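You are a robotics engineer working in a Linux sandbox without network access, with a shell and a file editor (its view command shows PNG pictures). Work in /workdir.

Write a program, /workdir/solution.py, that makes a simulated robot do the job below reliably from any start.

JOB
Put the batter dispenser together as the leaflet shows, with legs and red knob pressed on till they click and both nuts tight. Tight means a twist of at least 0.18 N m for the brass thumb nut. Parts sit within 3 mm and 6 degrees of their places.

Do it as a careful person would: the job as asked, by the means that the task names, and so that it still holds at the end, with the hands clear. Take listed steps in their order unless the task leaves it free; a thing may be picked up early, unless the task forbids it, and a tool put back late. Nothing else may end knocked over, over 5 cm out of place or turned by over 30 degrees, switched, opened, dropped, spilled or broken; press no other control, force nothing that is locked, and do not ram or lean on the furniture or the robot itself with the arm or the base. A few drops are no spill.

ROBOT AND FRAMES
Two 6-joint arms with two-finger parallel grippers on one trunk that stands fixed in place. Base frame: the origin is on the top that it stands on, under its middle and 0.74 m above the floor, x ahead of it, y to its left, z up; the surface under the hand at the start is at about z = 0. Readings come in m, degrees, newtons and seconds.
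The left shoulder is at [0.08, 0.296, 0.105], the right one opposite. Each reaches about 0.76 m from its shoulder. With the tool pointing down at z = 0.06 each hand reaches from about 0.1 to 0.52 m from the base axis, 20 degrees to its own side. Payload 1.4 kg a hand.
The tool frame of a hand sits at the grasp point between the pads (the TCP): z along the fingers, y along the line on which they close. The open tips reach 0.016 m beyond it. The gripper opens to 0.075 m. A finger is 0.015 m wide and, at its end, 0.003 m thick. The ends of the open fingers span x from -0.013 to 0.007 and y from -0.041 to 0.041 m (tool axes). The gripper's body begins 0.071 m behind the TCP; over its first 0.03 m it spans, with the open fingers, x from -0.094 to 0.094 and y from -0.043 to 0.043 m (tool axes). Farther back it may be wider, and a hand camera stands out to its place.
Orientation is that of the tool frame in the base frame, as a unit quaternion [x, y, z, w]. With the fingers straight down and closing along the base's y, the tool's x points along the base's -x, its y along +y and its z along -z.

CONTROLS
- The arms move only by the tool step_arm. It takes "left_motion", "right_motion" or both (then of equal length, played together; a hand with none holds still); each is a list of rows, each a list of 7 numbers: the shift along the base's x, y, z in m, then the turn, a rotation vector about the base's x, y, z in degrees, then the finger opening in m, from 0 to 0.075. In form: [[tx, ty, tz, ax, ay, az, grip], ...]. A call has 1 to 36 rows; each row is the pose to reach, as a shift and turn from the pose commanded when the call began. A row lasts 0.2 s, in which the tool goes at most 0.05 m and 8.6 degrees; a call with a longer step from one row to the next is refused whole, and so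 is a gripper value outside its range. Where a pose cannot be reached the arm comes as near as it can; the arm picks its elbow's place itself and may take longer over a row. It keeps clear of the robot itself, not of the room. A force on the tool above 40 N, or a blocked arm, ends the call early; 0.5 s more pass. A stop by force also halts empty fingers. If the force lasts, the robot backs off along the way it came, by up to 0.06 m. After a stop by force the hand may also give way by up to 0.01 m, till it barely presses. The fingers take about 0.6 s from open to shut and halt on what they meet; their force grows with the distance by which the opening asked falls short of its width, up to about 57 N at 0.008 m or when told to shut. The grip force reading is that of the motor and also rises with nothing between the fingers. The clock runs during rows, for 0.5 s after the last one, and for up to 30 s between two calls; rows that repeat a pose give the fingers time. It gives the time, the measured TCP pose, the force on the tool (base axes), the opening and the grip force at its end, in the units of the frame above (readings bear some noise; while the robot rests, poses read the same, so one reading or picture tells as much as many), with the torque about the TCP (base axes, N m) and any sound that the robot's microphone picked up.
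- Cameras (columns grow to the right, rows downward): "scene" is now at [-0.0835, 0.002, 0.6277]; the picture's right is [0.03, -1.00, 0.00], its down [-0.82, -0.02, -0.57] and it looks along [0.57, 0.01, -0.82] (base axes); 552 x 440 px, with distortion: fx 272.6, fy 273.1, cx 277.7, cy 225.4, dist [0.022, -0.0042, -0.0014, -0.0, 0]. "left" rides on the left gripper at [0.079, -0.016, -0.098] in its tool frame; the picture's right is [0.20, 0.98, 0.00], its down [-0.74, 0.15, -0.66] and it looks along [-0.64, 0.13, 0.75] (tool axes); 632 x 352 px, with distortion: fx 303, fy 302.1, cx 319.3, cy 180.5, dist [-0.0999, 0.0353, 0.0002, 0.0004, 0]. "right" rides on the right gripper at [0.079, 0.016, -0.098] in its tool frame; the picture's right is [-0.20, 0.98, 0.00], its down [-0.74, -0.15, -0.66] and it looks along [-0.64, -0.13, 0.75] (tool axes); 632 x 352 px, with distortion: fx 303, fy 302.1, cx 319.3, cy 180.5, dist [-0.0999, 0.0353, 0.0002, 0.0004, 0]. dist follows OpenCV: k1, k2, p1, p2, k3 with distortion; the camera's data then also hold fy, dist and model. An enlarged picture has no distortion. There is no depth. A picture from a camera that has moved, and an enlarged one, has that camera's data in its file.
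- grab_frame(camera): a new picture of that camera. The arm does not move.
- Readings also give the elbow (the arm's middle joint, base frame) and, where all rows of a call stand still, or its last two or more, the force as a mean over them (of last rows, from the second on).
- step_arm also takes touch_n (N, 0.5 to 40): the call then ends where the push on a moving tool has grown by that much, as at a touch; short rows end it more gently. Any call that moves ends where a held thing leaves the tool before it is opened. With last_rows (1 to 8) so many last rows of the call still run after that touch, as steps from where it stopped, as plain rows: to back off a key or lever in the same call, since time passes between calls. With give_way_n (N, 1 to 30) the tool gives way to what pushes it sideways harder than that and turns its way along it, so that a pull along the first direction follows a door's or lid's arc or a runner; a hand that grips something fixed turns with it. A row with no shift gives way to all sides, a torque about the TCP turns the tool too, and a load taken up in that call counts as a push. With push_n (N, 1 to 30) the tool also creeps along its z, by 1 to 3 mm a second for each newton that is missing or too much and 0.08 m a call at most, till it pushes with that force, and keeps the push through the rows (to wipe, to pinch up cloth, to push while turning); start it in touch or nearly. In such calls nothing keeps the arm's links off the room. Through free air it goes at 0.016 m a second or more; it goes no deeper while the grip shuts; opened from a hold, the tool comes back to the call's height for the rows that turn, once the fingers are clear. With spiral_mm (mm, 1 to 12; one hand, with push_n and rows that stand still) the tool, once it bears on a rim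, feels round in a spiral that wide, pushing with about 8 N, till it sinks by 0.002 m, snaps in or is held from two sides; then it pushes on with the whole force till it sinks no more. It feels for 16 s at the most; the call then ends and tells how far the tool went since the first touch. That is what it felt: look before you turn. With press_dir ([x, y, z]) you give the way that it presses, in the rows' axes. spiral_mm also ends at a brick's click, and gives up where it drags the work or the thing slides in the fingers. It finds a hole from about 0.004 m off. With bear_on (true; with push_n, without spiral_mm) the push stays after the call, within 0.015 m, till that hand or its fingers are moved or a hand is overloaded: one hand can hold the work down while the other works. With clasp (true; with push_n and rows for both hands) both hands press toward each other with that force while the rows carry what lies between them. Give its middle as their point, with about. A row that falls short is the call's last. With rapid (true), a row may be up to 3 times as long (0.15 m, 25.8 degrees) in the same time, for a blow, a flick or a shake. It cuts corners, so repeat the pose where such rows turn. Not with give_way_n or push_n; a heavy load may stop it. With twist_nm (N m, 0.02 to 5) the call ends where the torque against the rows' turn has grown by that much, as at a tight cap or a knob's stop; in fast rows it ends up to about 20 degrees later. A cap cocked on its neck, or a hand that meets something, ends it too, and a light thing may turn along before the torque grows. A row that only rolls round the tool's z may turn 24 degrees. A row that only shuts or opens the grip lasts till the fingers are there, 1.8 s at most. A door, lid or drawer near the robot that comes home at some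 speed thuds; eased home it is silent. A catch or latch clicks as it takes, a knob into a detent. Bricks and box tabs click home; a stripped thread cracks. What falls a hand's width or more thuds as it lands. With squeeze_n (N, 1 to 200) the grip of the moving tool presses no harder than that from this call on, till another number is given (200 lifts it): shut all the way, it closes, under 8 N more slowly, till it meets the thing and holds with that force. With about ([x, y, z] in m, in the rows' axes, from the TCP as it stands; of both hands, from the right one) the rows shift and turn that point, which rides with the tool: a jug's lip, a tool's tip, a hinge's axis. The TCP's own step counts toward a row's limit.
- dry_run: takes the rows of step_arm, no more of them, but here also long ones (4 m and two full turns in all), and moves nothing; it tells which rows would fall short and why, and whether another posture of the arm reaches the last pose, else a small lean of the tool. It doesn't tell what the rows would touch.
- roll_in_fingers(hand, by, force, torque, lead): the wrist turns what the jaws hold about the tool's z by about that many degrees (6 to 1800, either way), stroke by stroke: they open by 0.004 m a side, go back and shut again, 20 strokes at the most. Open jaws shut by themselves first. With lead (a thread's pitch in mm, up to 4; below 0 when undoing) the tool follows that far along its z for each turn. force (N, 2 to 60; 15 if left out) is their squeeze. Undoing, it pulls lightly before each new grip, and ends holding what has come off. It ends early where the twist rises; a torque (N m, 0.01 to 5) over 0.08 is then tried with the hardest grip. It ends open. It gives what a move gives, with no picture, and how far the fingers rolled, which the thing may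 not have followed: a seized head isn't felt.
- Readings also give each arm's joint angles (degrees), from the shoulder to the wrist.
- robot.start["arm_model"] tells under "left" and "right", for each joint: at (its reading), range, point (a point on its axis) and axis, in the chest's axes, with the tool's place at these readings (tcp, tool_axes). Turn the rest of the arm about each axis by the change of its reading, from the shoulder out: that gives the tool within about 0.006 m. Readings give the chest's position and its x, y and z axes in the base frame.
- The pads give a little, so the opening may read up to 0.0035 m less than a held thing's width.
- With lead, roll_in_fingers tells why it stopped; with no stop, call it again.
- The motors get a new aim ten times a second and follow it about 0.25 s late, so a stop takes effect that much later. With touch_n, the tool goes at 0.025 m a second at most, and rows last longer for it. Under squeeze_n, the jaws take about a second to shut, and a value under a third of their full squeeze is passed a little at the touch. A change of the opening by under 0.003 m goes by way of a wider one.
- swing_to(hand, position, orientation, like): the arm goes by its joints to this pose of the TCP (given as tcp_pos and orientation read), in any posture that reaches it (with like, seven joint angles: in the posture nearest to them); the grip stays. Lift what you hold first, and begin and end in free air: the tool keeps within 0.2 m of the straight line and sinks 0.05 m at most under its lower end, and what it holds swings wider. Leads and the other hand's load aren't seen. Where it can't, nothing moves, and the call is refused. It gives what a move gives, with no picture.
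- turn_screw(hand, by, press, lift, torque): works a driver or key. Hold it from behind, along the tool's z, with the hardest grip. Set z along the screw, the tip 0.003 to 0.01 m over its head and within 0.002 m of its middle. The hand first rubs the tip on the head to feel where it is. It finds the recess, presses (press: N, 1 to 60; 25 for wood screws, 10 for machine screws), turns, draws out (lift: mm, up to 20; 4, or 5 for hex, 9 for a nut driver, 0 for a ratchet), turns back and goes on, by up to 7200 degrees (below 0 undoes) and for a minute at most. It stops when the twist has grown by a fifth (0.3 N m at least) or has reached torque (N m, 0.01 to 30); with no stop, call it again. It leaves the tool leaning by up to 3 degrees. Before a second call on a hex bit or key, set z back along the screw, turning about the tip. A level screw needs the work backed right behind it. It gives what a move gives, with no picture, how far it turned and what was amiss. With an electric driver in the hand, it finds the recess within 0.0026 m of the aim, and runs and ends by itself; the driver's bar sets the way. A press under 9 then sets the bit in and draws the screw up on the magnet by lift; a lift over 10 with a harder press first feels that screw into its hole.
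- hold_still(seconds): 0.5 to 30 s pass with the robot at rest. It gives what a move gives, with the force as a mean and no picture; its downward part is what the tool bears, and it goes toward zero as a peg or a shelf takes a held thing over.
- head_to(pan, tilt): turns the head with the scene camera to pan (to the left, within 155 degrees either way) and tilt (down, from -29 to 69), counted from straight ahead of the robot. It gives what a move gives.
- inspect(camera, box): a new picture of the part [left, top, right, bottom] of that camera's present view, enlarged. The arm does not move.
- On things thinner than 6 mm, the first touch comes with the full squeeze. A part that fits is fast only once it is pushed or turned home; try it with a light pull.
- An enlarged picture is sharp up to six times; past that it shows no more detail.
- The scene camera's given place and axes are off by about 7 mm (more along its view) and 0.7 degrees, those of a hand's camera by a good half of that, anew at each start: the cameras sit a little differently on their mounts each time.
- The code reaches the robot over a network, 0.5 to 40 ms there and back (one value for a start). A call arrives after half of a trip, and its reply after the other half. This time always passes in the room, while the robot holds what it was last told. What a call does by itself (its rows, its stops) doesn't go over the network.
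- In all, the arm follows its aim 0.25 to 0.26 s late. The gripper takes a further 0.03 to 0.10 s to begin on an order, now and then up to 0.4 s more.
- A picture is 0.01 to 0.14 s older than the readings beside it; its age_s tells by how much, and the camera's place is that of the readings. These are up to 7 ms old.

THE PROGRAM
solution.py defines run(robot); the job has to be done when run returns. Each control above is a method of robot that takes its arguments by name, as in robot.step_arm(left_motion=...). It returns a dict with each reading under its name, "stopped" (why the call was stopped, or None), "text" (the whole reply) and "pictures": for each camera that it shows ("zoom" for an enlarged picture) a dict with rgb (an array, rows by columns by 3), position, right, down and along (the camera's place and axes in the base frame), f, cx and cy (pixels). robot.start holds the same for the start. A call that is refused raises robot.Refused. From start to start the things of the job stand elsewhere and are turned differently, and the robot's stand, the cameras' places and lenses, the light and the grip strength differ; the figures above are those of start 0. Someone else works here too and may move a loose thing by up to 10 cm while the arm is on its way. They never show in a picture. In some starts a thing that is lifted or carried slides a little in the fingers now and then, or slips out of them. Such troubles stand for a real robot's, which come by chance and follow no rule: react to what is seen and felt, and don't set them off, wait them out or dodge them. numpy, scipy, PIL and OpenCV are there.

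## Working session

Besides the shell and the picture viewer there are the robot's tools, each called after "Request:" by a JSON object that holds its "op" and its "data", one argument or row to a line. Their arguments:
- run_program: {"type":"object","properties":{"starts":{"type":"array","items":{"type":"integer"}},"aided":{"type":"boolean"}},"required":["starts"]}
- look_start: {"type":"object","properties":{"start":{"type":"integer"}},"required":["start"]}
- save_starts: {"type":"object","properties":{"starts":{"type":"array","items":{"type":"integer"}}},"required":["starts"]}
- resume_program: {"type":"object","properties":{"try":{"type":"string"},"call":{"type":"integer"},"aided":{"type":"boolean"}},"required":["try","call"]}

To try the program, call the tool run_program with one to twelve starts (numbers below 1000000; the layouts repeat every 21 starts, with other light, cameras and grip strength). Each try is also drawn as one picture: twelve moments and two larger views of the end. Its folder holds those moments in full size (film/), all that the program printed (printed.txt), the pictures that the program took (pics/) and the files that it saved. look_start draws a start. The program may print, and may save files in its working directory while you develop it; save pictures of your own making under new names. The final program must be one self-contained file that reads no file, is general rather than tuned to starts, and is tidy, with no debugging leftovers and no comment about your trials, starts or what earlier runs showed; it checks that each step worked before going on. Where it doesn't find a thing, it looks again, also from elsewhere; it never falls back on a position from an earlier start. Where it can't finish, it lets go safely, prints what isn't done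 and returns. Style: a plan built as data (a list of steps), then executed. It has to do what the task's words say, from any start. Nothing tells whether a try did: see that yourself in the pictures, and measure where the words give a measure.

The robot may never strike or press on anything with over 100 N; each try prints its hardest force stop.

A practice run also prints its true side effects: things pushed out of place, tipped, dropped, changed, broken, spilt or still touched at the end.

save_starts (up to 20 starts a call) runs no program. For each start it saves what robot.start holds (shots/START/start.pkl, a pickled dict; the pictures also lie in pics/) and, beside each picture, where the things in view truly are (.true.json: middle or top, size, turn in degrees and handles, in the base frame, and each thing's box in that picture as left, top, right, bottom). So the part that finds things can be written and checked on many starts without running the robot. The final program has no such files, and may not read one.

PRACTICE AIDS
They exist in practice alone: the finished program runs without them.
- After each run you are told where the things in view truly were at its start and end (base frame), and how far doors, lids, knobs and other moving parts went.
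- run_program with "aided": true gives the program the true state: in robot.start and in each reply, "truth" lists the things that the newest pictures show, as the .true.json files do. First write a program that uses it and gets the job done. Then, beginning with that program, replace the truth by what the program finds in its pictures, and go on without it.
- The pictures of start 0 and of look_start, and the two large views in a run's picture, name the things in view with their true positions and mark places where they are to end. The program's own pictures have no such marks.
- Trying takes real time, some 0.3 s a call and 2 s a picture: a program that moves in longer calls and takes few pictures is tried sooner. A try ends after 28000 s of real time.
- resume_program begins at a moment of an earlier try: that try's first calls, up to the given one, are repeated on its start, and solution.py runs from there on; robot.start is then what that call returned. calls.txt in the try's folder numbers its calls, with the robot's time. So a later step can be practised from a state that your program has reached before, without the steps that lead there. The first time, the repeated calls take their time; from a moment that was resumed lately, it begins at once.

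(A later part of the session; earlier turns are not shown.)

```bash
cd /workdir && cat src/10_geometry.py src/20_shapes.py src/30_vision.py
```

```text
"""Puts the batter dispenser together as its leaflet shows.

Parts are found with the scene camera and measured by fitting the edges of their shapes to the
pictures. Each arm learns its own pose error from views of the dispenser's base. Every move is
checked against a model of the table, and every step is checked by sight before the next begins.
Lengths are in metres and angles in degrees; only the shapes are written in millimetres.
"""
import copy
from collections import Counter, namedtuple
from contextlib import contextmanager, suppress
from functools import lru_cache
from itertools import product

import cv2
import numpy as np
from scipy.linalg import block_diag
from scipy.sparse.csgraph import dijkstra
from scipy.spatial import ConvexHull
from scipy.spatial.transform import Rotation

MM = 1e-3
UP = np.array([0.0, 0.0, 1.0])
norm = np.linalg.norm


class Setback(Exception):
    """A step did not work out; it may be tried again."""


# ---------------------------------------------------------------- geometry

def rx(a):
    c, s = np.cos(np.radians(a)), np.sin(np.radians(a))
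    return np.array([[1, 0, 0], [0, c, -s], [0, s, c]])


def ry(a):
    c, s = np.cos(np.radians(a)), np.sin(np.radians(a))
    return np.array([[c, 0, s], [0, 1, 0], [-s, 0, c]])


def rz(a):
    c, s = np.cos(np.radians(a)), np.sin(np.radians(a))
    return np.array([[c, -s, 0], [s, c, 0], [0, 0, 1]])


def pose(p=(0, 0, 0), R=np.eye(3)):
    T = np.eye(4)
    T[:3, :3], T[:3, 3] = R, p
    return T


def inv(T):
    return pose(-T[:3, :3].T @ T[:3, 3], T[:3, :3].T)


def apply(T, points):
    return np.asarray(points) @ T[:3, :3].T + T[:3, 3]


def unit(v):
    v = np.asarray(v, float)
    return v / (norm(v, axis=-1, keepdims=True) + 1e-12)


def wrap(a):
    return (a + 180) % 360 - 180


def heading(v):
    return np.degrees(np.arctan2(v[1], v[0]))


def lean(T):
    return np.degrees(np.arccos(np.clip(T[2, 2], -1, 1)))


def raised(T, height):
    return pose(UP * height) @ T


def twist(x):
    """Pose from a shift and a rotation vector in radians."""
    return pose(x[:3], Rotation.from_rotvec(x[3:]).as_matrix())


def untwist(T):
    return np.r_[T[:3, 3], Rotation.from_matrix(T[:3, :3]).as_rotvec()]


def between(A, B):
    """Shift and turn, along the base's axes, that lead from pose A to pose B."""
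    turn = Rotation.from_matrix(B[:3, :3] @ A[:3, :3].T).as_rotvec(degrees=True)
    return np.r_[B[:3, 3] - A[:3, 3], turn]


def shifted(A, d):
    return pose(A[:3, 3] + d[:3], Rotation.from_rotvec(d[3:], degrees=True).as_matrix() @ A[:3, :3])


def line(A, B, step=0.02, turn=6.0):
    d = between(A, B)
    n = int(max(norm(d[:3]) / step, norm(d[3:]) / turn)) + 1
    return [shifted(A, d * k / n) for k in range(1, n + 1)]


def align(a, b):
    """Smallest rotation that takes direction a to direction b."""
    axis = np.cross(unit(a), unit(b))
    return Rotation.from_rotvec(unit(axis) * np.arctan2(norm(axis), unit(a) @ unit(b))).as_matrix()


def adjoint(T):
    """Carries a small twist from frame T into the frame that T is given in."""
    R = T[:3, :3]
    return np.block([[R, np.cross(T[:3, 3], R.T).T], [np.zeros((3, 3)), R]])


def doubt(mm, degrees, pivot=(0, 0, 0)):
    """Covariance of a pose that may be off by a shift and by a turn about a pivot."""
    A = adjoint(pose(pivot))
    return A @ np.diag(np.r_[np.ones(3) * mm * MM, np.radians(np.ones(3) * degrees)] ** 2) @ A.T


# ---------------------------------------------------------------- kinematics
# Joints: swivel, shoulder, elbow, wrist pitch, wrist yaw, roll; side is 1 for left, -1 for right.

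JOINT_LOW = np.array([-135, -70, 25, -88, -88, -118])
JOINT_HIGH = np.array([135, 110, 172, 88, 88, 118])
WRIST_TO_TCP = np.array([0.044, 0, 0.1663])


def shoulder(side):
    return np.array([0.06, 0.3 * side, 0.105])


def chain(side, q):
    """Frames of the upper arm, forearm, wrist and tool."""
    upper = pose(shoulder(side), rz(q[0])) @ pose([0.02, 0, 0], ry(q[1]))
    fore = upper @ pose([0, 0, 0.264], ry(q[2]))
    wrist = fore @ pose([-0.06, 0, 0.245], ry(q[3]))
    R = rx(q[4]) @ rz(q[5])
    return upper, fore, wrist, wrist @ pose(R @ WRIST_TO_TCP + [0, 0, 0.074], R)


def joints(side, T):
    """Joint angles for a tool pose; NaN where it is out of reach."""
    w = T[:3, 3] - T[:3, :3] @ WRIST_TO_TCP - shoulder(side)
    swivel = heading(w)
    M = rz(-swivel) @ T[:3, :3]
    pitch = np.arctan2(M[0, 2], M[2, 2]) % (2 * np.pi)
    r, z = np.hypot(w[0], w[1]) - 0.02 - 0.074 * np.sin(pitch), w[2] - 0.074 * np.cos(pitch)
    fore = np.hypot(0.06, 0.245)
    c = (r * r + z * z - 0.264 ** 2 - fore ** 2) / (2 * 0.264 * fore)
    if abs(c) > 1:
        return np.full(6, np.nan)
    bend = np.arccos(c)
    a = np.arctan2(r, z) - np.arctan2(fore * np.sin(bend), 0.264 + fore * c)
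    b = bend + np.arctan2(0.06, 0.245)
    rest = [a, b, pitch - a - b, -np.arcsin(np.clip(M[1, 2], -1, 1)), np.arctan2(M[1, 0], M[1, 1])]
    return np.r_[swivel, np.degrees(rest)]


def slack(q):
    """Degrees left to the nearest joint limit; a wrist near the swivel axis counts as one."""
    if np.isnan(q[0]):
        return -99.0
    a, b, c = np.radians(np.cumsum(q[1:4]))
    out = 0.02 + 0.264 * np.sin(a) + 0.245 * np.sin(b) - 0.06 * np.cos(b) + 0.074 * np.sin(c)
    return min((q - JOINT_LOW).min(), (JOINT_HIGH - q).min(), (out - 0.04) * 250)


def tool_pose(point, azimuth, tilt, pad=(0, 0, 0)):
    """Tool tilted from straight down toward an azimuth, jaws level, with its spot `pad` at `point`."""
    return pose(point, rz(azimuth) @ ry(180 - tilt)) @ pose(-np.asarray(pad, float))


# ---------------------------------------------------------------- solids

Edges = namedtuple("Edges", "point along outward weight dark")


def joined(pieces):
    return Edges(*map(np.concatenate, zip(*pieces)))


class Solid:
    """A body with edges to look for (unless its weight is 0), that hides things and takes up room."""

    def __init__(self, frame, centre, radius, dark=False, weight=1.0, crease=0.6):
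        self.frame, self.centre, self.radius = frame, centre, radius
        self.dark, self.weight, self.crease = dark, weight, crease

    def moved(self, T):
        other = copy.copy(self)
        other.frame, other.centre = T @ self.frame, apply(T, self.centre)
        return other

    def edges(self, eye, step):
        e = joined(self.own_edges(apply(inv(self.frame), eye), step))
        R = self.frame[:3, :3].T
        return apply(self.frame, e.point), e.along @ R, e.outward @ R, e.weight * self.weight, e.dark * self.dark

    def hides(self, points, eye):
        ray = unit(points - eye)
        near = norm(np.cross(self.centre - eye, ray), axis=1) < self.radius
        if near.any():
            back = inv(self.frame)
            near[near] = self.own_hides(apply(back, points[near]), apply(back, eye))
        return near

    def distance(self, points):
        return self.own_distance(apply(inv(self.frame), points))


class Turned(Solid):
    """Solid of revolution; its profile of (r, z) runs out along the bottom, up, and in along the top.
    All edges but its upright sides count `ends` times."""

    def __init__(self, profile, at=(0, 0), ends=1, **looks):
        self.p, self.ends = np.array(profile, float) * MM, ends
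        self.d = np.roll(self.p, -1, 0) - self.p
        self.n = unit(np.c_[self.d[:, 1], -self.d[:, 0]])
        middle = (self.p[:, 1].min() + self.p[:, 1].max()) / 2
        frame = pose([at[0] * MM, at[1] * MM, 0])
        super().__init__(frame, frame[:3, 3] + UP * middle, norm(self.p - [0, middle], axis=1).max(), **looks)

    def own_edges(self, eye, step):
        for i, (r, z) in enumerate(self.p):
            a, b = self.n[i - 1], self.n[i]
            if r > 0:
                t = np.linspace(0, 2 * np.pi, max(16, int(2 * np.pi * r / step)), endpoint=False)
                u = np.c_[np.cos(t), np.sin(t), 0 * t]
                P, before, after = u * r + UP * z, u * a[0] + UP * a[1], u * b[0] + UP * b[1]
                faces = ((eye - P) * before).sum(1) > 0, ((eye - P) * after).sum(1) > 0
                convex, rim = a[0] * b[1] > a[1] * b[0], faces[0] != faces[1]
                crease = (a @ b < 0.8) * self.crease * (1 if convex else 0.5)
                weight = np.where(rim, convex, faces[0] * crease) * min(1, 2 * np.pi * r / step / len(t))
                yield P, np.cross(UP, u), unit(before + after), weight * self.ends, rim
            if b[0] > 0.05 and r + self.d[i, 0] / 2 > 0:
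                c = (b[0] * r - b[1] * (eye[2] - z)) / (b[0] * np.hypot(eye[0], eye[1]) + 1e-12)
                n = int(norm(self.d[i]) / step) + 1
                k, one = (np.arange(n)[:, None] + 0.5) / n, np.ones((n, 1))
                for t in np.arctan2(eye[1], eye[0]) + np.array([1, -1]) * np.arccos(c) if abs(c) < 1 else ():
                    u = np.array([np.cos(t), np.sin(t), 0])
                    d = u * self.d[i, 0] + UP * self.d[i, 1]
                    weight = one[:, 0] * (self.ends if self.d[i, 0] else 1)
                    yield u * r + UP * z + k * d, one * unit(d), one * (u * b[0] + UP * b[1]), weight, one[:, 0]

    def own_hides(self, P, eye):
        d, hit = eye - P, np.zeros(len(P), bool)
        with np.errstate(all="ignore"):
            for (r0, z0), (dr, dz) in zip(self.p, self.d):
                if dz == 0:
                    t = (z0 - P[:, 2]) / d[:, 2]
                    r = norm(P[:, :2] + t[:, None] * d[:, :2], axis=1)
                    hit |= (t > 0) & (t < 1) & (abs(r - r0 - dr / 2) < abs(dr) / 2)
                elif r0 + dr / 2 > 0:
                    m, n = r0 + dr / dz * (P[:, 2] - z0), dr / dz * d[:, 2]
                    a, b = (d[:, :2] ** 2).sum(1) - n * n, (P[:, :2] * d[:, :2]).sum(1) - m * n
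                    root = np.sqrt(b * b - a * ((P[:, :2] ** 2).sum(1) - m * m))
                    for t in ((root - b) / a, (-root - b) / a):
                        hit |= (t > 0) & (t < 1) & (abs(P[:, 2] + t * d[:, 2] - z0 - dz / 2) < abs(dz) / 2)
        return hit

    def own_distance(self, P):
        w = np.c_[np.hypot(P[:, 0], P[:, 1]), P[:, 2]][:, None] - self.p
        t = np.clip((w * self.d).sum(2) / (self.d ** 2).sum(1), 0, 1)
        crossed = ((w[..., 1] < 0) != (w[..., 1] < self.d[:, 1])) & ((w * self.n).sum(2) * self.d[:, 1] < 0)
        return norm(w - t[..., None] * self.d, axis=2).min(1) * np.where(crossed.sum(1) % 2, -1, 1)


class Hull(Solid):
    """Convex solid round the given corners."""

    def __init__(self, corners, **looks):
        V = np.array(corners, float) * MM
        hull = ConvexHull(V)
        N = hull.equations[:, :3]
        self.planes = np.unique(hull.equations.round(6), axis=0)
        self.lines = [(*V[np.delete(hull.simplices[i], k)], N[i], N[j]) for i in range(len(N))
                      for k, j in enumerate(hull.neighbors[i]) if j > i and N[i] @ N[j] < 0.9999]
        super().__init__(pose(), V.mean(0), norm(V - V.mean(0), axis=1).max(), **looks)

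    def own_edges(self, eye, step):
        A, B, a, b = map(np.array, zip(*self.lines))
        faces = ((eye - A) * a).sum(1) > 0, ((eye - A) * b).sum(1) > 0
        rim = faces[0] != faces[1]
        weight = np.where(rim, 1, faces[0] * ((a * b).sum(1) < 0.8) * self.crease)
        n = (norm(B - A, axis=1) / step).astype(int) + 1
        i = np.repeat(np.arange(len(n)), n)
        k = (np.arange(len(i)) - (np.cumsum(n) - n)[i] + 0.5) / n[i]
        yield A[i] + k[:, None] * (B - A)[i], unit(B - A)[i], unit(a + b)[i], weight[i], rim[i]

    def own_hides(self, P, eye):
        d = (eye - P) @ self.planes[:, :3].T
        d[abs(d) < 1e-12] = 1e-12
        t = -(P @ self.planes[:, :3].T + self.planes[:, 3]) / d
        return np.where(d < 0, t, 0).max(1).clip(0) < np.where(d > 0, t, 1).min(1).clip(None, 1)

    def own_distance(self, P):
        return (P @ self.planes[:, :3].T + self.planes[:, 3]).max(1)


class Balls(Solid):
    """A rough body made of balls, given as rows of x, y, z and radius in metres."""

    def __init__(self, rows):
        self.at, self.r = rows[:, :3], rows[:, 3]
        centre = self.at.mean(0)
        super().__init__(pose(), centre, (norm(self.at - centre, axis=1) + self.r).max(), weight=0)

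    def own_hides(self, P, eye):
        c = self.at - eye
        t = np.clip(unit(P - eye) @ c.T, 0, norm(P - eye, axis=1)[:, None])
        return ((c * c).sum(1) - 2 * t * (unit(P - eye) @ c.T) + t * t < self.r ** 2).any(1)

    def own_distance(self, P):
        squares = (P * P).sum(1)[:, None] - 2 * P @ self.at.T + (self.at ** 2).sum(1)
        return (np.sqrt(squares.clip(0)) - self.r).min(1)


def box(xs, ys, zs, **looks):
    return Hull([(x, y, z) for x in xs for y in ys for z in zs], **looks)


def tube(inner, outer, low, high, **more):
    return Turned([(inner, low), (outer, low), (outer, high), (inner, high)], **more)


def bore(radius, z, **more):
    """The mouth of a hole in a level face."""
    return tube(radius, radius + 0.01, z - 0.01, z + 0.01, **more)


def moved(solids, T):
    return [s.moved(T) for s in solids]


# ---------------------------------------------------------------- the parts (millimetres, z up)

SOCKETS = [70 * rz(a)[:2, 0] for a in (90, 205, 335)]
STUDS = [(0, 61), (0, -61)]
BLOCK_HOLES = (-72, -24, 24, 72)
PLATE = [(70.5 * np.sign(rz(q + 45)[0, 0]) + 15.1 * rz(q + a)[0, 0],
          66.5 * np.sign(rz(q + 45)[1, 0]) + 15.1 * rz(q + a)[1, 0] + 10)
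         for q in (0, 90, 180, 270) for a in range(0, 91, 15)]

SHAPES = {
    "base": [Hull([(x, y, z) for x, y in PLATE for z in (0.9, 9.7)]),
             tube(28.5, 31.3, 9.7, 14, dark=True, crease=0)]
    + [Turned([(4.1, 9.7), (10, 9.7), (10, 23.2), (9.3, 24), (5, 24), (4.1, 22.3)], at=s) for s in SOCKETS],
    "cup": [Turned([(0, 0.6), (27, 0.6), (27, 35.4), (23.8, 35.4), (23.8, 3), (0, 3)])],
    "leg": [Turned([(0, 0), (2.3, 0), (3.9, 3.7), (3.9, 12), (5.9, 12), (5.9, 117.6), (3.9, 117.6),
                    (3.9, 126.3), (2.3, 130), (0, 130)], crease=0.2, ends=3)],
    "ring": [tube(53.2, 61.8, 0.6, 11.3, dark=True), box((62, 75.8), (-15.8, 15.8), (0.6, 11.5), dark=True)]
    + [tube(4.6, 10.2, 0.4, 11.7, at=s, dark=True) for s in SOCKETS]
    + [Hull([(x, s * y, z) for x in (62, 75.8)
             for y, z in ((10.2, 11.5), (15.8, 11.5), (15.8, 28), (13, 28), (10.2, 24.5))], dark=True)
       for s in (1, -1)],
    "funnel": [Turned([(7, 3), (10.5, 3), (10.5, 18), (51.6, 60), (51.6, 74), (59.2, 74), (59.2, 76), (51.6, 76),
                       (51.6, 115), (51.1, 115), (51.1, 61.2), (7, 18.5)], crease=0.4),
               box((51.6, 81.5), (-9.1, 9.1), (82, 93.6), weight=0.5),
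               Hull([(x, s * y, z) for x in (81.5, 145.5) for s in (1, -1)
                     for y, z in ((7.2, 79.2), (9.3, 81.3), (9.3, 94.2), (7.2, 96.3))], dark=True, crease=0)]
    + [box((-9.8, 9.8), (np.sign(y) * 51.6, np.sign(y) * 71), (110.3, 115)) for _, y in STUDS]
    + [Turned([(0, 115), (2.85, 115), (2.85, 136.1), (1.9, 137), (0, 137)], at=s, weight=1.5) for s in STUDS],
    "plunger": [Turned([(0, 0), (3, 0), (4.9, 4), (4.9, 18), (9.9, 18), (9.9, 28), (4.95, 33.3), (4.95, 137.6),
                        (3, 137.6), (3, 145.8), (1.3, 148), (0, 148)], crease=0.2, ends=3)],
    "bar": [box((-71, 71), (-9.8, 9.8), (0.1, 10.1), dark=True), bore(5.4, 10.1)]
    + [bore(3.5, 10.1, at=(y, 0)) for _, y in STUDS],
    "nut": [Turned([(3.15, 0.2), (10, 0.2), (10, 3), (12.7, 3), (12.7, 12.8), (3.15, 12.8)])],
    "knob": [Turned([(0, 0), (8.6, 0), (12.7, 3), (14.8, 8), (15, 13), (14.8, 18), (12.9, 22), (8.2, 25), (0, 25)],
                    crease=0)],
    "block": [box((-100, 100), (-28, 28), (0, 22))],
    "rest": [Turned([(54, 0), (64, 0), (64, 3), (58, 3), (58, 74), (54, 74)])],
    "leaflet": [Hull([(x, y + d, z) for x in (-210, 210) for y, z in ((-96, 1), (52, 265)) for d in (0, 2)]),
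                Hull([(x, y, z) for x in (-200, 200) for y, z in ((-85, 0), (96, 0), (58, 250))], weight=0)],
}


def fingers(opening):
    """Both fingers in the tool frame, each a slim tip on a thick root."""
    solids = []
    for side in (1, -1):
        tip, waist, root = ([(x, side * (opening / MM / 2 + y), z) for x, y, z in section] for section in (
            ((6.3, 0, 14.3), (-4.4, 0, 14.2), (6.8, 2.7, 15.2), (-3, 2.7, 14.2)),
            ((6.5, 0, -12.8), (-27.3, 0, -12.8), (6.8, 7.7, -12.8), (-20, 6, -12.8)),
            ((6.9, 0, -58), (-65.6, 0, -58), (6.8, 26.6, -58), (-50, 20, -58))))
        solids += [Hull(tip + waist, dark=True, crease=0), Hull(waist + root, dark=True, crease=0)]
    return solids


PALM = box((-60, 8), (-45, 45), (-110, -63.5), weight=0)


def ball_row(first, last, count):
    return np.linspace(first, last, count) * MM


# Balls that fill the robot's links, each in the frame of its link; the finger's y counts from its pad.
FINGER_BALLS = np.vstack([ball_row((5, 1.6, 13.8, 1.8), (3, 3.8, -13, 4), 6),
                          ball_row((-3, 1.6, 13.4, 1.8), (-23, 3.3, -13, 3.5), 7),
                          ball_row((-4, 2.5, 2, 2.5), (-10, 3.5, -13, 3.5), 3),
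                          ball_row((1, 6, -22, 6.5), (-5, 13, -54, 13), 4),
                          ball_row((-14, 5.5, -22, 5.5), (-29, 12, -54, 12), 4),
                          ball_row((-29, 5, -22, 5), (-54, 11, -54, 11), 4),
                          ball_row((-72, 11, -64, 13), (-84, 11, -68, 12), 2)])
HAND_BALLS = np.vstack([ball_row((-76, y, -84, 20), (-12, y, -84, 20), 4) for y in (-26, 0, 26)]
                       + [ball_row((-44, 0, -112, 31), (-44, 0, -170, 31), 3)])
CAMERA_BALLS = np.vstack([ball_row((79, -16, -98, 13), (88, -18, -109, 14), 2),
                          ball_row((66, -14, -116, 10), (0, -5, -138, 10), 5)])
LINK_BALLS = (ball_row((0, 0, 60, 45), (0, 0, 264, 55), 5),
              ball_row((-55, 0, 40, 50), (-60, 0, 245, 42), 6),
              np.array([(0, 0, 30, 40), (-45, 0, 60, 36), (-78, 0, 74, 44)]) * MM)
FEET = [tube(0, 50, 0, 60, at=(-5, 0), weight=0)] \
    + [tube(0, 48, 0, 140, at=(60, y), weight=0) for y in (300, -300)] \
    + [box((10, 92), (y - 102, y + 102), (0, 6), weight=0) for y in (300, -300)]
MAST = Hull([(x + dx, y, z) for x, z in ((0, 60), (-170, 620)) for dx in (-22, 22) for y in (-22, 22)], weight=0)
WALL = box((730, 800), (-1000, 1000), (0, 1000), weight=0)


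# ---------------------------------------------------------------- fitting shapes to pictures

FAINT_EDGE = 0.012
Sight = namedtuple("Sight", "T score info")


def camera_pose(picture):
    u, _, vt = np.linalg.svd(np.array([picture["right"], picture["down"], picture["along"]]).T)
    return pose(picture["position"], u @ vt)


class View:
    """A picture without distortion, taken from camera pose T."""

    def __init__(self, picture, T):
        self.rgb, self.T, self.f = picture["rgb"], T, picture["f"]
        self.centre = np.array([picture["cx"], picture["cy"]])
        self.size = np.array(self.rgb.shape[1::-1])
        light = np.log(cv2.GaussianBlur(self.rgb.astype(np.float32), (0, 0), 0.9) + 25)
        r, g, b = cv2.split(cv2.GaussianBlur(light, (0, 0), 0.8))
        planes = np.dstack([light @ np.float32([0.3, 0.5, 0.2]), 1.5 * (r - b), 1.5 * (r + b - 2 * g)])
        self.gx, self.gy = cv2.Sobel(planes, -1, 1, 0, scale=1 / 8), cv2.Sobel(planes, -1, 0, 1, scale=1 / 8)
        self.field = None

    def pixel(self, P):
        """Pixel of points given in the camera's frame."""
        return P[..., :2] / P[..., 2:] * self.f + self.centre

    def outline(self, solids, T, blockers=(), gap=5):
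        """Edge points, in their own frame, that solids at pose T show in this view."""
        eye = apply(inv(T), self.T[:3, 3])
        step = max(gap * min(norm(eye - s.centre) for s in solids) / self.f, 0.4 * MM)
        e = joined([s.edges(eye, step) for s in solids if s.weight])
        P = apply(inv(self.T) @ T, e.point)
        uv = self.pixel(P)
        seen = (e.weight > 0) & (P[:, 2] > 0.02) & (uv > 3).all(1) & (uv < self.size - 4).all(1)
        lifted = e.point + 0.2 * MM * e.outward
        for s in solids:
            seen[seen] = ~s.hides(lifted[seen], eye)
        lifted = apply(T, lifted)
        for s in blockers:
            seen[seen] = ~s.hides(lifted[seen], self.T[:3, 3])
        broadside = 2 * norm(np.cross(e.along, unit(e.point - eye)), axis=1)
        return Edges(*(a[seen] for a in e._replace(weight=e.weight * broadside.clip(0.05, 1))))

    def project(self, e, T):
        """Pixels of edge points, their outward normals, and how a twist of T moves them along those."""
        C = inv(self.T) @ T
        P = apply(C, e.point)
        uv = self.pixel(P)
        t = unit(self.pixel(apply(C, e.point + 1e-4 * e.along)) - uv)
        n = np.c_[t[:, 1], -t[:, 0]]
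        n[((self.pixel(apply(C, e.point + 1e-4 * e.outward)) - uv) * n).sum(1) < 0] *= -1
        g = np.c_[n, -(n * P[:, :2]).sum(1) / P[:, 2]] * self.f / P[:, 2:] @ C[:3, :3]
        return uv, n, np.c_[g, np.cross(e.point, g)]

    def match(self, uv, n, dark, reach):
        """Offset along each normal to the likeliest edge, and how clear and sharp that edge is (0 to 1)."""
        k = np.arange(-reach - 3, reach + 3.01, 0.5)
        at = (uv[:, None] + k[:, None] * n[:, None]).astype(np.float32)
        gx, gy = (cv2.remap(g, at[..., 0], at[..., 1], cv2.INTER_LINEAR) for g in (self.gx, self.gy))
        across, along = gx * n[:, None, :1] + gy * n[:, None, 1:], gy * n[:, None, :1] - gx * n[:, None, 1:]
        a, b = (across ** 2).sum(2), (along ** 2).sum(2)
        clear = np.clip((a - 3 * b) / (a + b + FAINT_EDGE ** 2), 0, 1)
        clear[dark[:, None] * across[..., 0] < 0] *= 0.1
        m = np.sqrt(a)
        beside = np.minimum(np.roll(m, 5, 1), np.roll(m, -5, 1))
        clear *= np.clip(1.8 * (1 - beside / (m + 1e-9)), 0, 1)
        peak = (m >= np.roll(m, 1, 1)) & (m > np.roll(m, -1, 1)) & (abs(k) <= reach + 0.5)
        merit = peak * clear * m ** 0.35 * np.exp(-0.5 * (k / reach) ** 2)
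        i, j = np.arange(len(uv)), merit.argmax(1)
        left, middle, right = m[i, j - 1], m[i, j], m[i, j + 1]
        fine = np.clip(0.25 * (left - right) / (left - 2 * middle + right - 1e-9), -0.25, 0.25)
        return k[j] + fine, clear[i, j] * (merit.max(1) > 0)

    def slide(self, e, T, reach, count):
        """The best places for an outline that slides over the picture, as (merit, pose)."""
        if self.field is None:
            xx, yy, xy = (self.gx ** 2).sum(2), (self.gy ** 2).sum(2), (self.gx * self.gy).sum(2)
            total = xx + yy + (1.5 * FAINT_EDGE) ** 2
            field = np.dstack([(xx - yy) / total, 2 * xy / total, self.gx[..., 0] / total ** 0.5,
                               self.gy[..., 0] / total ** 0.5])
            self.field = cv2.GaussianBlur(field, (0, 0), 1.5)[::2, ::2]
        uv, n, _ = self.project(e, T)
        c = apply(inv(self.T) @ T, e.point.mean(0))
        r = int(reach * self.f / c[2] / 2) + 1
        field = cv2.copyMakeBorder(self.field, r, r + 1, r, r + 1, cv2.BORDER_CONSTANT)
        wanted = np.c_[n[:, 0] ** 2 - n[:, 1] ** 2, 2 * n[:, 0] * n[:, 1], n * e.dark[:, None]]
        weight = e.weight / ((n @ n.T) ** 8 @ e.weight + 0.05 * e.weight.sum()) ** 0.7
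        wanted *= (weight / (1 + 0.5 * e.dark) / weight.sum())[:, None]
        merit = np.zeros((2 * r + 1, 2 * r + 1), np.float32)
        for (u, v), w in zip(np.round(uv / 2).astype(int), wanted.astype(np.float32)):
            merit += field[v:v + 2 * r + 1, u:u + 2 * r + 1] @ w
        peaks = np.argwhere(merit >= cv2.dilate(merit, np.ones((7, 7), np.uint8)))
        for v, u in sorted(peaks, key=lambda p: -merit[p[0], p[1]])[:count]:
            to = c + np.array([u - r, v - r, 0]) * 2 * c[2] / self.f
            yield merit[v, u], self.T @ pose(R=align(c, to)) @ inv(self.T) @ T

    def refine(self, solids, T, guess, cover, blockers=(), reaches=(6, 4, 3, 2, 2), gap=5):
        """Pulls the pose T onto the picture's edges, held by the prior (guess, cover).
        All edges may lie a little too far out or in; that bias is fitted along with the pose."""
        prior = np.linalg.inv(cover)
        for reach in reaches:
            e = self.outline(solids, T, blockers, gap)
            if len(e.point) < 12:
                return Sight(guess, 0.0, np.zeros((6, 6)))
            uv, n, J = self.project(e, T)
            d, clear = self.match(uv, n, e.dark, reach)
            slop = max(1.0, 0.2 * MM * self.f / norm(apply(T, e.point.mean(0)) - self.T[:3, 3]))
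            left, off = d, untwist(inv(guess) @ T)
            for scale in (reach, reach / 2, reach / 4, reach / 4):
                w = clear * e.weight / (1 + (left / scale) ** 2) ** 2 / (4 * max(scale, 0.7) ** 2)
                share = w / (w.sum() + (0.4 * slop) ** -2)
                weighted = (J - share @ J) * w[:, None]
                info = weighted.T @ J
                x = np.linalg.solve(info + prior, weighted.T @ d - prior @ off)
                left = d - J @ x - share @ (d - J @ x)
            T = T @ twist(x)
        return Sight(T, np.average(clear * np.exp(-0.5 * ((d - J @ x) / slop) ** 2), weights=e.weight), info)

    def shrunk(self, factor):
        rgb = cv2.resize(self.rgb, None, fx=1 / factor, fy=1 / factor, interpolation=cv2.INTER_AREA)
        cx, cy = (self.centre + 0.5) / factor - 0.5
        return View({"rgb": rgb, "f": self.f / factor, "cx": cx, "cy": cy}, self.T)

    def places(self, solids, guesses, reach, blockers, count):
        """The likeliest poses up to `reach` beside the guessed ones, each with its guess."""
        found = []
        for T in guesses:
            e = self.outline(solids, T, blockers, gap=3)
            if len(e.point) >= 12:
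                found += [(merit, start, T) for merit, start in self.slide(e, T, reach, count)]
        return [place[1:] for place in sorted(found, key=lambda p: -p[0])[:count]]

    def locate(self, solids, guesses, cover, reach, blockers=(), tries=3):
        """Finds solids up to `reach` beside one of the guessed poses: first in a coarse picture,
        then in this one, where the best fit is shaken out of any false hold along its long edges."""
        def best(view, starts, *settings):
            fits = [(view.refine(solids, T, guess, cover, blockers, *settings), guess) for T, guess in starts]
            return sorted(fits, key=lambda f: -merit_of(*f, cover))

        uv = self.project(self.outline(solids, guesses[0], blockers), guesses[0])[0]
        if len(uv) < 12:
            return Sight(guesses[0], 0.0, np.zeros((6, 6)))
        coarse = self.shrunk(np.clip(round(norm(uv - uv.mean(0), axis=1).max() / 70), 1, 3))
        rough = best(coarse, coarse.places(solids, guesses, reach, blockers, tries), (5, 3, 2), 3)
        sight, guess = best(self, [(s.T, T) for s, T in rough[:2]] + [(guesses[0], guesses[0])])[0]
        shaken = best(self, [(T, guess) for T, _ in self.places(solids, [sight.T], min(reach, 0.007), blockers, 3)])
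        return max([sight] + [s for s, _ in shaken], key=lambda s: merit_of(s, guess, cover))

    def evidence(self, solids, T, blockers):
        """How much more of the solids' outline lies on edges than chance would have it."""
        e = self.outline(solids, T, blockers, gap=3)
        if len(e.point) < 12:
            return 0.0
        d, clear = self.match(*self.project(e, T)[:2], e.dark, 2)
        return (clear * np.exp(-0.5 * (d / 1.5) ** 2) - 0.2) @ e.weight

    def best_turn(self, solids, sight, cover, blockers):
        """Tries a sight turned all round its axis, since what is nearly round fits fairly at any turn."""
        coarse, poses = self.shrunk(2), turned(sight.T, range(0, 360, 3))
        evidence = np.array([coarse.evidence(solids, T, blockers) for T in poses])
        peaks = np.flatnonzero((evidence >= np.roll(evidence, 1)) & (evidence >= np.roll(evidence, -1)))
        others = [self.refine(solids, poses[i], poses[i], cover, blockers)
                  for i in sorted(peaks, key=lambda i: -evidence[i])[:4]]
        return max([sight] + others, key=lambda s: self.evidence(solids, s.T, blockers) * (1.1 if s is sight else 1))

    def depths(self, T, step):
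        """Pose T, and the same a step nearer to the camera and a step farther from it."""
        return [pose(k * step * unit(T[:3, 3] - self.T[:3, 3])) @ T for k in (0, -1, 1)]

    def floor(self, T, height=0.0):
        """Pose T stood upright and slid along the line of sight to the given height."""
        eye, ray = self.T[:3, 3], T[:3, 3] - self.T[:3, 3]
        return pose(eye + ray * (height - eye[2]) / ray[2], rz(heading(T[:3, 0])))


def merit_of(sight, guess, cover):
    """A sight's score, less a share of its squared distance from the guess in standard deviations."""
    off = untwist(inv(guess) @ sight.T)
    return sight.score - 0.008 * off @ np.linalg.solve(cover, off)


def turned(T, angles):
    return [T @ pose(R=rz(a)) for a in angles]


def carried(cover, T):
    """A covariance given in frame T, as seen from the frame that T is given in."""
    return adjoint(T) @ cover @ adjoint(T).T


def blurred(info, cover):
    """Information that is left once noise of the given covariance is added."""
    return info @ np.linalg.inv(np.eye(6) + cover @ info)


def fuse(guess, cover, sights):
    """The pose that agrees best with a prior and with several sights."""
    terms = [Sight(guess, 1.0, np.linalg.inv(cover))] + list(sights)
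    T = guess
    for _ in range(4):
        pull = sum(s.info @ untwist(inv(s.T) @ T) for s in terms)
        T = T @ twist(-np.linalg.solve(sum(s.info for s in terms), pull))
    return T
```

```bash
cd /workdir && cat src/40_robot.py src/50_table.py src/60_grasps.py
```

```text
# ---------------------------------------------------------------- the robot

OPEN = 0.075
ROW_SHIFT, ROW_TURN, ROWS_PER_CALL = 0.04, 8.0, 36
JOINT_WEIGHT = np.array([1, 1, 0.8, 0.5, 0.4, 0.25])
JOINT_STIFFNESS = np.radians([80, 80, 80, 10, 10, 10])  # N m per degree


class Camera:
    """Takes enlarged pictures round a point."""

    def __init__(self, rig, name):
        self.rig, self.name = rig, name
        self.lens = rig.state["pictures"][name]
        self.size = np.array(self.lens["rgb"].shape[1::-1])

    def spot(self, point):
        """Pixel of a point in the full picture, and its depth."""
        c = apply(inv(self.pose()), point)
        depth = max(c[2], 0.01)
        ray = c[:2] / depth
        squared = min(ray @ ray, 1.5)
        k1, k2 = self.lens.get("dist", (0, 0))[:2]
        centre = np.array([self.lens["cx"], self.lens["cy"]])
        return centre + ray * (1 + k1 * squared + k2 * squared ** 2) * self.lens["f"], depth

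    def look(self, point, width):
        """A view that is at least `width` wide and high at the point."""
        uv, depth = self.spot(point)
        half = self.size / 2 * np.clip(width * self.lens["f"] / depth / self.size.min(), 1 / 6, 1)
        uv = np.clip(uv, half, self.size - half)
        frame = [int(round(v)) for v in np.r_[uv - half, uv + half]]
        picture = self.rig.call("inspect", camera=self.name, box=frame)["pictures"]["zoom"]
        self.note(camera_pose(picture))
        return View(picture, self.pose())

    def whole(self):
        return Camera.look(self, apply(self.pose(), UP), 9)


class Head(Camera):
    """The scene camera; `error` leads from its given pose to its true one."""

    def __init__(self, rig):
        super().__init__(rig, "scene")
        self.given, self.error, self.pan = camera_pose(self.lens), pose(), None

    def pose(self):
        return self.given @ self.error

    def note(self, given):
        self.given = given

    def turn(self, pan):
        """Turns the head and returns its whole view."""
        if pan != self.pan:
            self.rig.call("head_to", pan=float(pan), tilt=56.0)
            self.pan = pan
        return self.whole()

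    def look(self, point, width):
        uv, depth = self.spot(point)
        if min(*uv, *(self.size - uv)) < min(0.4 * width * self.lens["f"] / depth, 60):
            self.turn(35 * np.sign(point[1]) * (abs(point[1]) > 0.25))
        return super().look(point, width)


class Arm(Camera):
    """An arm with its hand camera. Its true pose is that of the read joint angles plus constant
    offsets, shifted as a whole; `error` holds these nine numbers, `local` what they miss just here."""

    def __init__(self, rig, name, side):
        super().__init__(rig, name)
        self.side, self.error, self.local = side, np.zeros(9), pose()
        self.read = self.aim = self.reading()
        self.given_mount = self.mount = inv(self.read) @ camera_pose(self.lens)
        self.opening, self.held, self.grip = OPEN, None, None
        self.records, self.barred = [], []

    def value(self, name):
        return self.rig.state[f"{self.name}_{name}"]

    def reading(self):
        return pose(self.value("tcp_pos"), Rotation.from_quat(self.value("orientation")).as_matrix())

    def note(self, given):
        self.read = given @ inv(self.given_mount)

    def q(self):
        return joints(self.side, self.read)

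    def frames(self, q, error=None):
        error = self.error if error is None else error
        shift = self.local @ pose(error[6:])
        return [shift @ T for T in chain(self.side, q + error[:6])]

    def tool(self):
        return self.frames(self.q())[3]

    def aimed(self):
        return self.frames(joints(self.side, self.aim))[3]

    def pose(self):
        return self.tool() @ self.mount

    def solve(self, T):
        """Joint readings that bring the tool truly to pose T."""
        return joints(self.side, inv(self.local @ pose(self.error[6:])) @ T) - self.error[:6]

    def balls(self, q, opening):
        """Balls that fill the arm's links, and balls that fill the hand."""
        *links, tool = self.frames(q)
        finger = FINGER_BALLS + [0, opening / 2, 0, 0]
        hand = np.vstack([finger, finger * [1, -1, 1, 1], HAND_BALLS, CAMERA_BALLS * [1, self.side, 1, 1]])
        placed = [np.c_[apply(T, b[:, :3]), b[:, 3]] for T, b in zip(links + [tool], LINK_BALLS + (hand,))]
        return np.vstack(placed[:3]), placed[3]

    def blockers(self, camera):
        """What of this arm may hide things from a camera."""
        links, hand = self.balls(self.q(), self.opening)
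        body = hand[2 * len(FINGER_BALLS):]
        rough = [Balls(links[:len(LINK_BALLS[0])])] if camera is self else [Balls(links), Balls(body)]
        return rough + moved(fingers(self.value("gripper_width")) + [PALM], self.tool())

    def learn(self, sight, T):
        """Refits the error to all sights so far; this one is of something known to stand at T."""
        self.records.append((self.q(), inv(self.pose()) @ sight.T, T, sight.info))
        spread = np.r_[2, 2, 2, 4, 4, 4, 0.015, 0.015, 0.015]

        def misfit(error):
            return np.array([untwist(inv(T) @ self.frames(q, error)[3] @ self.mount @ seen)
                             for q, seen, T, _ in self.records])

        weights = np.array([blurred(info, doubt(0.5, 0.15)) for *_, info in self.records])
        for _ in range(3):
            off = misfit(self.error)
            J = np.dstack([(misfit(self.error + d) - off) * 1e3 for d in np.diag(spread * 1e-3)])
            w = weights / (1 + np.einsum("ni,nij,nj->n", off, weights, off) / 30)[:, None, None] ** 0.5
            normal = np.einsum("nia,nij,njb->ab", J, w, J) + np.eye(9)
            pull = np.einsum("nia,nij,nj->a", J, w, off) + self.error / spread
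            self.error = self.error - np.linalg.solve(normal, pull) * spread

    def send(self, poses, openings=None, **options):
        """Plays poses, given as the arm reads them, as rows; tells whether a twist has ended them."""
        openings = [self.opening] * len(poses) if openings is None else openings
        for first in range(0, len(poses), ROWS_PER_CALL):
            part = list(zip(poses, openings))[first:first + ROWS_PER_CALL]
            rows = [[*map(float, between(self.aim, T)), float(opening)] for T, opening in part]
            reply = self.rig.call("step_arm", **{self.name + "_motion": rows}, **options)
            self.read, (self.aim, self.opening) = self.reading(), part[-1]
            why = reply["stopped"] or next((key for key in reply if key.startswith(self.name + " hand")), None)
            if why:
                self.aim = self.read
                if "torque grew" in why:
                    return True
                self.barred.append(joints(self.side, poses[-1]))
                raise Setback(why)
        return False

    def trust(self, q):
        """1 for joint readings far from those on the way to which the arm was once stopped, 0 at those."""
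        return np.nanmin([1] + [norm((q - bad) * JOINT_WEIGHT) / 25 for bad in self.barred])

    def follow(self, qs, speed=1.0, **options):
        """Goes through joint readings that lie close together, easing in and out."""
        qs = np.array([joints(self.side, self.aim), *qs])
        if np.isnan(qs).any():
            raise Setback(f"the {self.name} arm can't reach there")
        poses = [chain(self.side, q)[3] for q in qs]
        steps = np.array([between(A, B) for A, B in zip(poses, poses[1:])])
        lengths = np.max([norm(steps[:, :3], axis=1) / ROW_SHIFT, norm(steps[:, 3:], axis=1) / ROW_TURN,
                          abs(np.diff(qs, axis=0)).max(1) / 12], axis=0)
        way = np.r_[0, np.cumsum(lengths + 1e-9)]
        count = int(way[-1] / speed) + 3
        pace = np.minimum(np.minimum(np.arange(1, count + 1), np.arange(count, 0, -1)) / 2.5, 1)
        marks = np.cumsum(pace) / pace.sum() * way[-1]
        rows = np.array([np.interp(marks, way, column) for column in qs.T]).T
        return self.send([chain(self.side, q)[3] for q in rows], **options)

    def glide(self, T, speed=0.4, **options):
        """Moves the tool along a straight line to its true pose T."""
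        return self.follow([self.solve(P) for P in line(self.aimed(), T, 0.01, 3)], speed, **options)

    def shift(self, T, speed=0.25, **options):
        """Like glide, but keeps the offset by which the soft arm now stands beside its aim."""
        return self.glide(shifted(self.aimed(), between(self.tool(), T)), speed, **options)

    def bear(self, T, force):
        """Aims so that the soft arm, kept at T by what it holds, presses that straight down with a force.
        An aim that is simply lower would press sideways as well."""
        q = self.solve(T)
        levers = [((self.frames(q + d)[3] - T) @ self.grip)[2, 3] / np.radians(0.01) for d in 0.01 * np.eye(6)]
        self.follow(np.linspace(joints(self.side, self.aim), q - force * np.array(levers) / JOINT_STIFFNESS, 5), 0.2)

    def settle(self, T, within=1.2 * MM):
        """Corrects the aim until the tool has come to rest at T, but doesn't force it there."""
        start = self.aim
        for _ in range(5):
            off = between(self.tool(), T)
            if norm(off[:3]) < within and norm(off[3:]) < 0.5:
                break
            if norm(between(start, shifted(self.aim, off))[:3]) > 0.012 or norm(off[3:]) > 6:
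                self.barred.append(self.q())
                raise Setback(f"something is in the {self.name} hand's way")
            self.send([shifted(self.aim, 0.9 * off)] * 3)

    def jaws(self, opening, **options):
        self.send([self.aim] * 2, [opening] * 2, **options)


class Rig:
    """The robot and its latest readings."""

    def __init__(self, robot):
        self.robot, self.state, self.heard = robot, dict(robot.start), ""
        self.head = Head(self)
        self.arms = [Arm(self, "left", 1), Arm(self, "right", -1)]

    def call(self, control, **arguments):
        try:
            reply = getattr(self.robot, control)(**arguments)
        except self.robot.Refused as refusal:
            raise Setback(str(refusal))
        self.state.update(reply)
        self.heard += str(reply.get("heard", ""))
        return reply

    def clicked(self):
        return "snap" in self.heard or "click" in self.heard

    def other(self, arm):
        return self.arms[arm is self.arms[0]]


# ---------------------------------------------------------------- the table and the ways over it

PARKED = np.array([15, -48, 108, 15, 0, 0])
# The robot keeps its hands well away from its own body: a gap to that counts as less room than it is.
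SHYNESS = np.array([(-50, 5, 38, 52), (-50, 3, 15, 60)]) * MM
RIDES_ON = {"leg": "block", "plunger": "block", "funnel": "rest"}


class Thing:
    """Something at pose T; it is not `sure` while it has been missed there and not yet found again."""

    def __init__(self, kind, T, fitted=False):
        self.kind, self.T, self.fitted, self.sure, self.tight = kind, T, fitted, True, False

    def solids(self):
        return moved(SHAPES[self.kind], self.T)


@lru_cache(None)
def skin(kind):
    """Points about a centimetre apart on the surface of a part."""
    points = np.vstack([s.edges(np.array([1, 0, 0.5]), 0.01)[0] for s in SHAPES[kind]])
    return points[np.unique(np.round(points / 0.01), axis=0, return_index=True)[1]]


def gaps(balls, solids, far=0.06):
    """Distance, up to `far`, from each ball to the nearest of the solids."""
    flat = balls.reshape(-1, 4)
    gap = np.full(len(flat), far)
    for s in solids:
        near = ((flat[:, :3] - s.centre) ** 2).sum(1) < (s.radius + flat[:, 3] + gap.clip(0)) ** 2
        if near.any():
            gap[near] = np.minimum(gap[near], s.distance(flat[near, :3]) - flat[near, 3])
    return gap.reshape(balls.shape[:-1])


def above_table(balls):
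    return balls[..., 2] - balls[..., 3]


class Table:
    """What is known to be on the table, and moves that keep clear of it."""

    def __init__(self, rig):
        self.rig, self.things = rig, []
        self.random = np.random.default_rng(0)

    def all(self, kind, fitted=None):
        return [t for t in self.things if t.kind == kind and fitted in (None, t.fitted)]

    def solids(self, without=()):
        for arm in self.rig.arms:
            if arm.held:
                arm.held.T = arm.tool() @ arm.grip
        return [s for t in self.things if t not in without for s in t.solids()]

    def blockers(self, camera, without=()):
        without = [*without, *(t for t in self.things if not t.sure)]
        return self.solids(without) + FEET + [s for arm in self.rig.arms for s in arm.blockers(camera)]

    def group(self, thing):
        """A thing that stands on the table, followed by those that it carries."""
        held = [arm.held for arm in self.rig.arms]

        def carrier(t):
            under = self.all("base" if t.fitted else RIDES_ON.get(t.kind))
            rides = under and t not in held and lean(t.T) < 20 \
                and (t.fitted or abs(apply(inv(under[0].T), t.T[:3, 3])[1]) < 0.01 and t.T[2, 3] < 0.02)
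            return under[0] if rides else t

        foot = carrier(thing)
        return [foot] + [t for t in self.things if carrier(t) is foot and t is not foot]

    def miss(self, thing):
        for t in self.group(thing):
            t.sure = False
        return Setback(f"the {thing.kind} is not where it was")

    def clearance(self, arm, qs, opening, without=(), close=(), other=None):
        """Room that an arm and its load have at each of the joint readings, and the room between
        its fingers and the table or the `close` solids, which they are meant to come near."""
        links, hand = map(np.array, zip(*(arm.balls(q, opening) for q in qs)))
        count, size = 2 * len(FINGER_BALLS) if close else 0, hand.shape[1]
        if arm.held and arm.held not in without:
            load = np.array([apply(arm.frames(q)[3] @ arm.grip, skin(arm.held.kind)) for q in qs])
            hand = np.concatenate([hand, np.dstack([load, np.full(load.shape[:2], 2 * MM)])], axis=1)
        partner = self.rig.other(arm)
        things = self.solids([*without, arm.held, partner.held if other is not None else None]) + [MAST, WALL]
        things += [Balls(b) for b in partner.balls(partner.q() if other is None else other, partner.opening)]
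        upper = links[:, None, :len(LINK_BALLS[0])]
        own = norm(hand[:, :, None, :3] - upper[..., :3], axis=3) - hand[:, :, None, 3] - upper[..., 3]
        body = np.concatenate([links[:, 2:], hand[:, count:]], axis=1)
        shy = np.interp(gaps(hand[:, :size], FEET + [MAST]).min(1), *SHYNESS)
        room = np.min([gaps(hand[:, :count + 1], things).min(1), gaps(body, things + list(close)).min(1),
                       above_table(body).min(1), 2 * gaps(hand, FEET).min(1), shy, 2 * own.min((1, 2))], axis=0)
        tips = hand[:, :count + 1]
        return room, np.minimum(gaps(tips, close), above_table(tips)).min(1)

    def escape(self, arm, q):
        """Joint readings along the best short way from q into the open, on which nothing comes closer."""
        T, shares = arm.frames(q)[3], np.linspace(0, 1, 17)
        ways = [[arm.solve(P @ pose(-0.16 * k * UP * back)) for k in shares for P in [raised(T, 0.16 * k * up)]]
                for up, back in ((1, 0), (0.7, 0.5), (0, 1))]
        ways += [q + np.outer(45 * shares, [0, *way, 0, 0]) for way in ((-1, 0, 0), (-1, 0.5, 0), (0, -1, 0))]
        best = (-1, [q])
        for qs in map(np.array, ways):
            qs = qs[np.minimum.accumulate([*map(slack, qs)]) >= min(3, slack(q) - 1)]
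            room = self.clearance(arm, qs, arm.opening)[0]
            value = np.where(np.minimum.accumulate(room) > min(room[0] - 2 * MM, 0.02), room.clip(None, 0.052), -1)
            value -= 0.0003 * np.arange(len(qs))
            if value.max() > best[0]:
                best = (value.max(), qs[:value.argmax() + 1])
        return best[1]

    def route(self, arm, goal):
        """Joint readings along a clear way to the goal, which keeps its distance between its ends."""
        first, last = self.escape(arm, arm.q()), self.escape(arm, goal)[::-1]
        ends = np.array([first[-1], last[0]])
        tips = np.array([chain(arm.side, q)[3][:3, 3] for q in ends])
        given = self.clearance(arm, ends, arm.opening)[0] - 3 * MM
        least = min(3, slack(ends[0]) - 1, slack(ends[1]) - 1)

        def free(qs, margin):
            away = norm(np.array([chain(arm.side, q)[3][:3, 3] for q in qs])[:, None] - tips, axis=2)
            need = np.minimum(margin, (given + 4 * margin * away).min(1))
            return (self.clearance(arm, qs, arm.opening)[0] >= need) & (np.array([*map(slack, qs)]) >= least)

        def leg(a, b):
            return np.linspace(a, b, int(norm((b - a) * JOINT_WEIGHT) / 2.5) + 3)[1:]

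        lifts = [end + k * np.array([0, *way, 0, 0]) for end in ends for k in (10, 25)
                 for way in ((-1, 0, 0), (0, -1, 0), (-1, 0.5, 0), (-1, 1, -1))]
        for margin, count in ((0.045, 20), (0.03, 40), (0.015, 60)):
            mix = self.random.uniform(-0.3, 1.3, (count, 1)).clip(0, 1)
            scatter = self.random.normal([0, -18, -5, -10, 0, 0], [12, 15, 15, 18, 15, 15], (count, 6))
            nodes = np.vstack([lifts, ends[0] + mix * (ends[1] - ends[0]) + scatter])
            nodes = np.vstack([ends, nodes[free(nodes, margin)]])
            cost, checked = norm((nodes[:, None] - nodes) * JOINT_WEIGHT, axis=2) + 5, set()
            for _ in range(4 * count):
                before, way = dijkstra(cost, indices=0, return_predecessors=True)[1], [1]
                while way[0] > 0:
                    way.insert(0, before[way[0]])
                if way[0] < 0:
                    break
                for i, j in zip(way, way[1:]):
                    if (i, j) not in checked and not free(leg(nodes[i], nodes[j]), margin).all():
                        cost[i, j] = cost[j, i] = np.inf
                        break
                    checked.add((i, j))
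                else:
                    return np.vstack([first, *(leg(nodes[i], nodes[j]) for i, j in zip(way, way[1:])), last])
        raise Setback(f"no clear way for the {arm.name} arm")

    def go(self, arm, goal):
        if slack(goal) < 0:
            raise Setback(f"out of the {arm.name} arm's reach")
        if abs(goal - arm.q()).max() > 2.5:
            arm.aim = arm.read
            arm.follow(self.route(arm, goal), 0.7 if arm.held else 1.0)
            arm.local, arm.aim = pose(), arm.read

    def reach(self, arm, T):
        """Takes the tool to a pose elsewhere, where the arm's present local correction doesn't apply."""
        self.go(arm, arm.solve(arm.local @ T))

    def park(self, arm):
        self.go(arm, parked(arm))


def parked(arm):
    return PARKED * [arm.side, 1, 1, 1, 1, 1.0]


# ---------------------------------------------------------------- choosing grasps

Handling = namedtuple("Handling", "grasps turns width opening lift")
Site = namedtuple("Site", "T lift")
Hold = namedtuple("Hold", "merit arm grasp turns")
ROUND = range(0, 360, 10)
TILTS = (-24, -12, 0, 12, 20, 28, 34, 40, 45, 49, 54, 60, 68)
BACK_OFF = pose([0, 0, -0.045])


def side_grasps(height, pad, offsets=(0,), tilts=TILTS):
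    """Tool poses, in a part's frame, that take it from both sides."""
    return [tool_pose(np.array([x, 0, height]) * MM, 0, tilt, np.array(pad) * MM) for x in offsets for tilt in tilts]


def wall_grasps(radius, height, pad, angles):
    """Tool poses that pinch a round wall."""
    return [tool_pose(rz(a) @ [radius * MM, 0, height * MM], a + way, tilt, np.array(pad) * MM)
            for a in angles for way in (90, -90) for tilt in TILTS]


HANDLING = {
    "cup": Handling(side_grasps(24, (0, 0, 6)), ROUND, 0.054, OPEN, 0.015),
    "leg": Handling(side_grasps(62, (-3, 0, 2)), ROUND, 0.012, 0.024, 0.03),
    "ring": Handling(wall_grasps(57.5, 9.3, (2, 0, 10.5), (28, 45, 62, 118, 133, 148, 163, 178, 232, 247, 262,
                                                          277, 292, 307)), (0,), 0.009, 0.026, 0.02),
    "funnel": Handling(wall_grasps(51.4, 108, (0, 0, 5), (20, 35, 50, 62, 118, 130, 145, 160, 180, 200, 215, 230,
                                                         242, 298, 310, 325, 340)), (0,), 0.002, 0.022, 0.09),
    "plunger": Handling(side_grasps(127, (-1, 0, 4)), ROUND, 0.010, 0.024, 0.035),
    "bar": Handling(side_grasps(9, (2, 0, 10.5), (-55, -25, 0, 25)), (0, 180), 0.020, 0.044, 0.015),
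    "nut": Handling(side_grasps(10.3, (1.5, 0, 10)), ROUND, 0.026, 0.044, 0.015),
    "knob": Handling(side_grasps(13, (0, 0, 8)), ROUND, 0.030, 0.048, 0.015),
}
# Grasps near the ends of the bar, for passing it from hand to hand.
GIVING = side_grasps(9, (2, 0, 10.5), (-55,), (20, 28, 34, 40, 45))
TAKING = side_grasps(6, (2, 0, 8), (-37, -25), (49, 54, 60, 68, 76))


def tilt_of(grasp):
    return np.degrees(np.arctan2(-grasp[2, 0], -grasp[2, 2]))


def rate(table, arm, thing, site, grasps, turns):
    """Merit of each grasp of a thing at a site, for each turn about its axis; below 0 it can't be done."""
    merit, cells, qs = np.full((len(grasps), len(turns)), -1.0), [], []
    for i, grasp in enumerate(grasps):
        for j, turn in enumerate(turns):
            at = site.T @ pose(R=rz(turn)) @ grasp
            if slack(arm.solve(at)) > 3:
                way = [arm.solve(P) for P in (at, at @ BACK_OFF, raised(at, site.lift))]
                if min(map(slack, way)) > 3:
                    cells.append((i, j))
                    qs += way
    if cells:
        close = [t for t in table.things if t is not thing and (t.fitted or t.kind in ("block", "rest"))]
        solids, handling = [s for t in close for s in t.solids()], HANDLING[thing.kind]
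        room, fine = table.clearance(arm, qs, handling.opening, close + [thing],
                                     solids + moved(SHAPES[thing.kind], site.T), parked(table.rig.other(arm)))
        room, fine, spare = (np.reshape(v, (-1, 3)).min(1) for v in (room, fine, [*map(slack, qs)]))
        shut = np.array([arm.balls(q, handling.width)[1][:2 * len(FINGER_BALLS)] for q in qs[::3]])
        fine = np.minimum(fine, gaps(shut, solids).min(1))
        worst = np.min([(room - 3 * MM) / (12 * MM), (fine - 0.3 * MM) / MM, (spare - 3) / 8], axis=0)
        tilt = np.array([tilt_of(grasps[i]) for i, _ in cells])
        bonus = spare.clip(0, 40) / 400 + 3 * room.clip(0, 0.04) + (70 - abs(tilt - 10)) / 200
        trust = np.reshape([*map(arm.trust, qs)], (-1, 3)).min(1)
        merit[tuple(np.transpose(cells))] = np.where(worst > 0, worst.clip(0, 1) * (0.7 + bonus) * trust, -1)
    return merit


def best_hold(table, thing, sites, arms, grasps=None):
    """The arm and grasp that serve best at all the sites, with the turn to take at each."""
    grasps, turns = grasps or HANDLING[thing.kind].grasps, HANDLING[thing.kind].turns
    best = Hold(0, None, None, None)
    for arm in arms:
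        left, merits = np.arange(len(grasps)), []
        for site in sites:
            merits.append(np.full((len(grasps), len(turns)), -1.0))
            merits[-1][left] = rate(table, arm, thing, site, [grasps[i] for i in left], turns)
            left = left[merits[-1][left].max(1) > 0]
        each = np.max(merits, axis=2)
        total = 0.8 * each.min(0) + 0.2 * each.mean(0)
        i = total.argmax()
        if each[:, i].min() > 0 and total[i] > best.merit:
            best = Hold(total[i], arm, grasps[i], [turns[m[i].argmax()] for m in merits])
    return best
```

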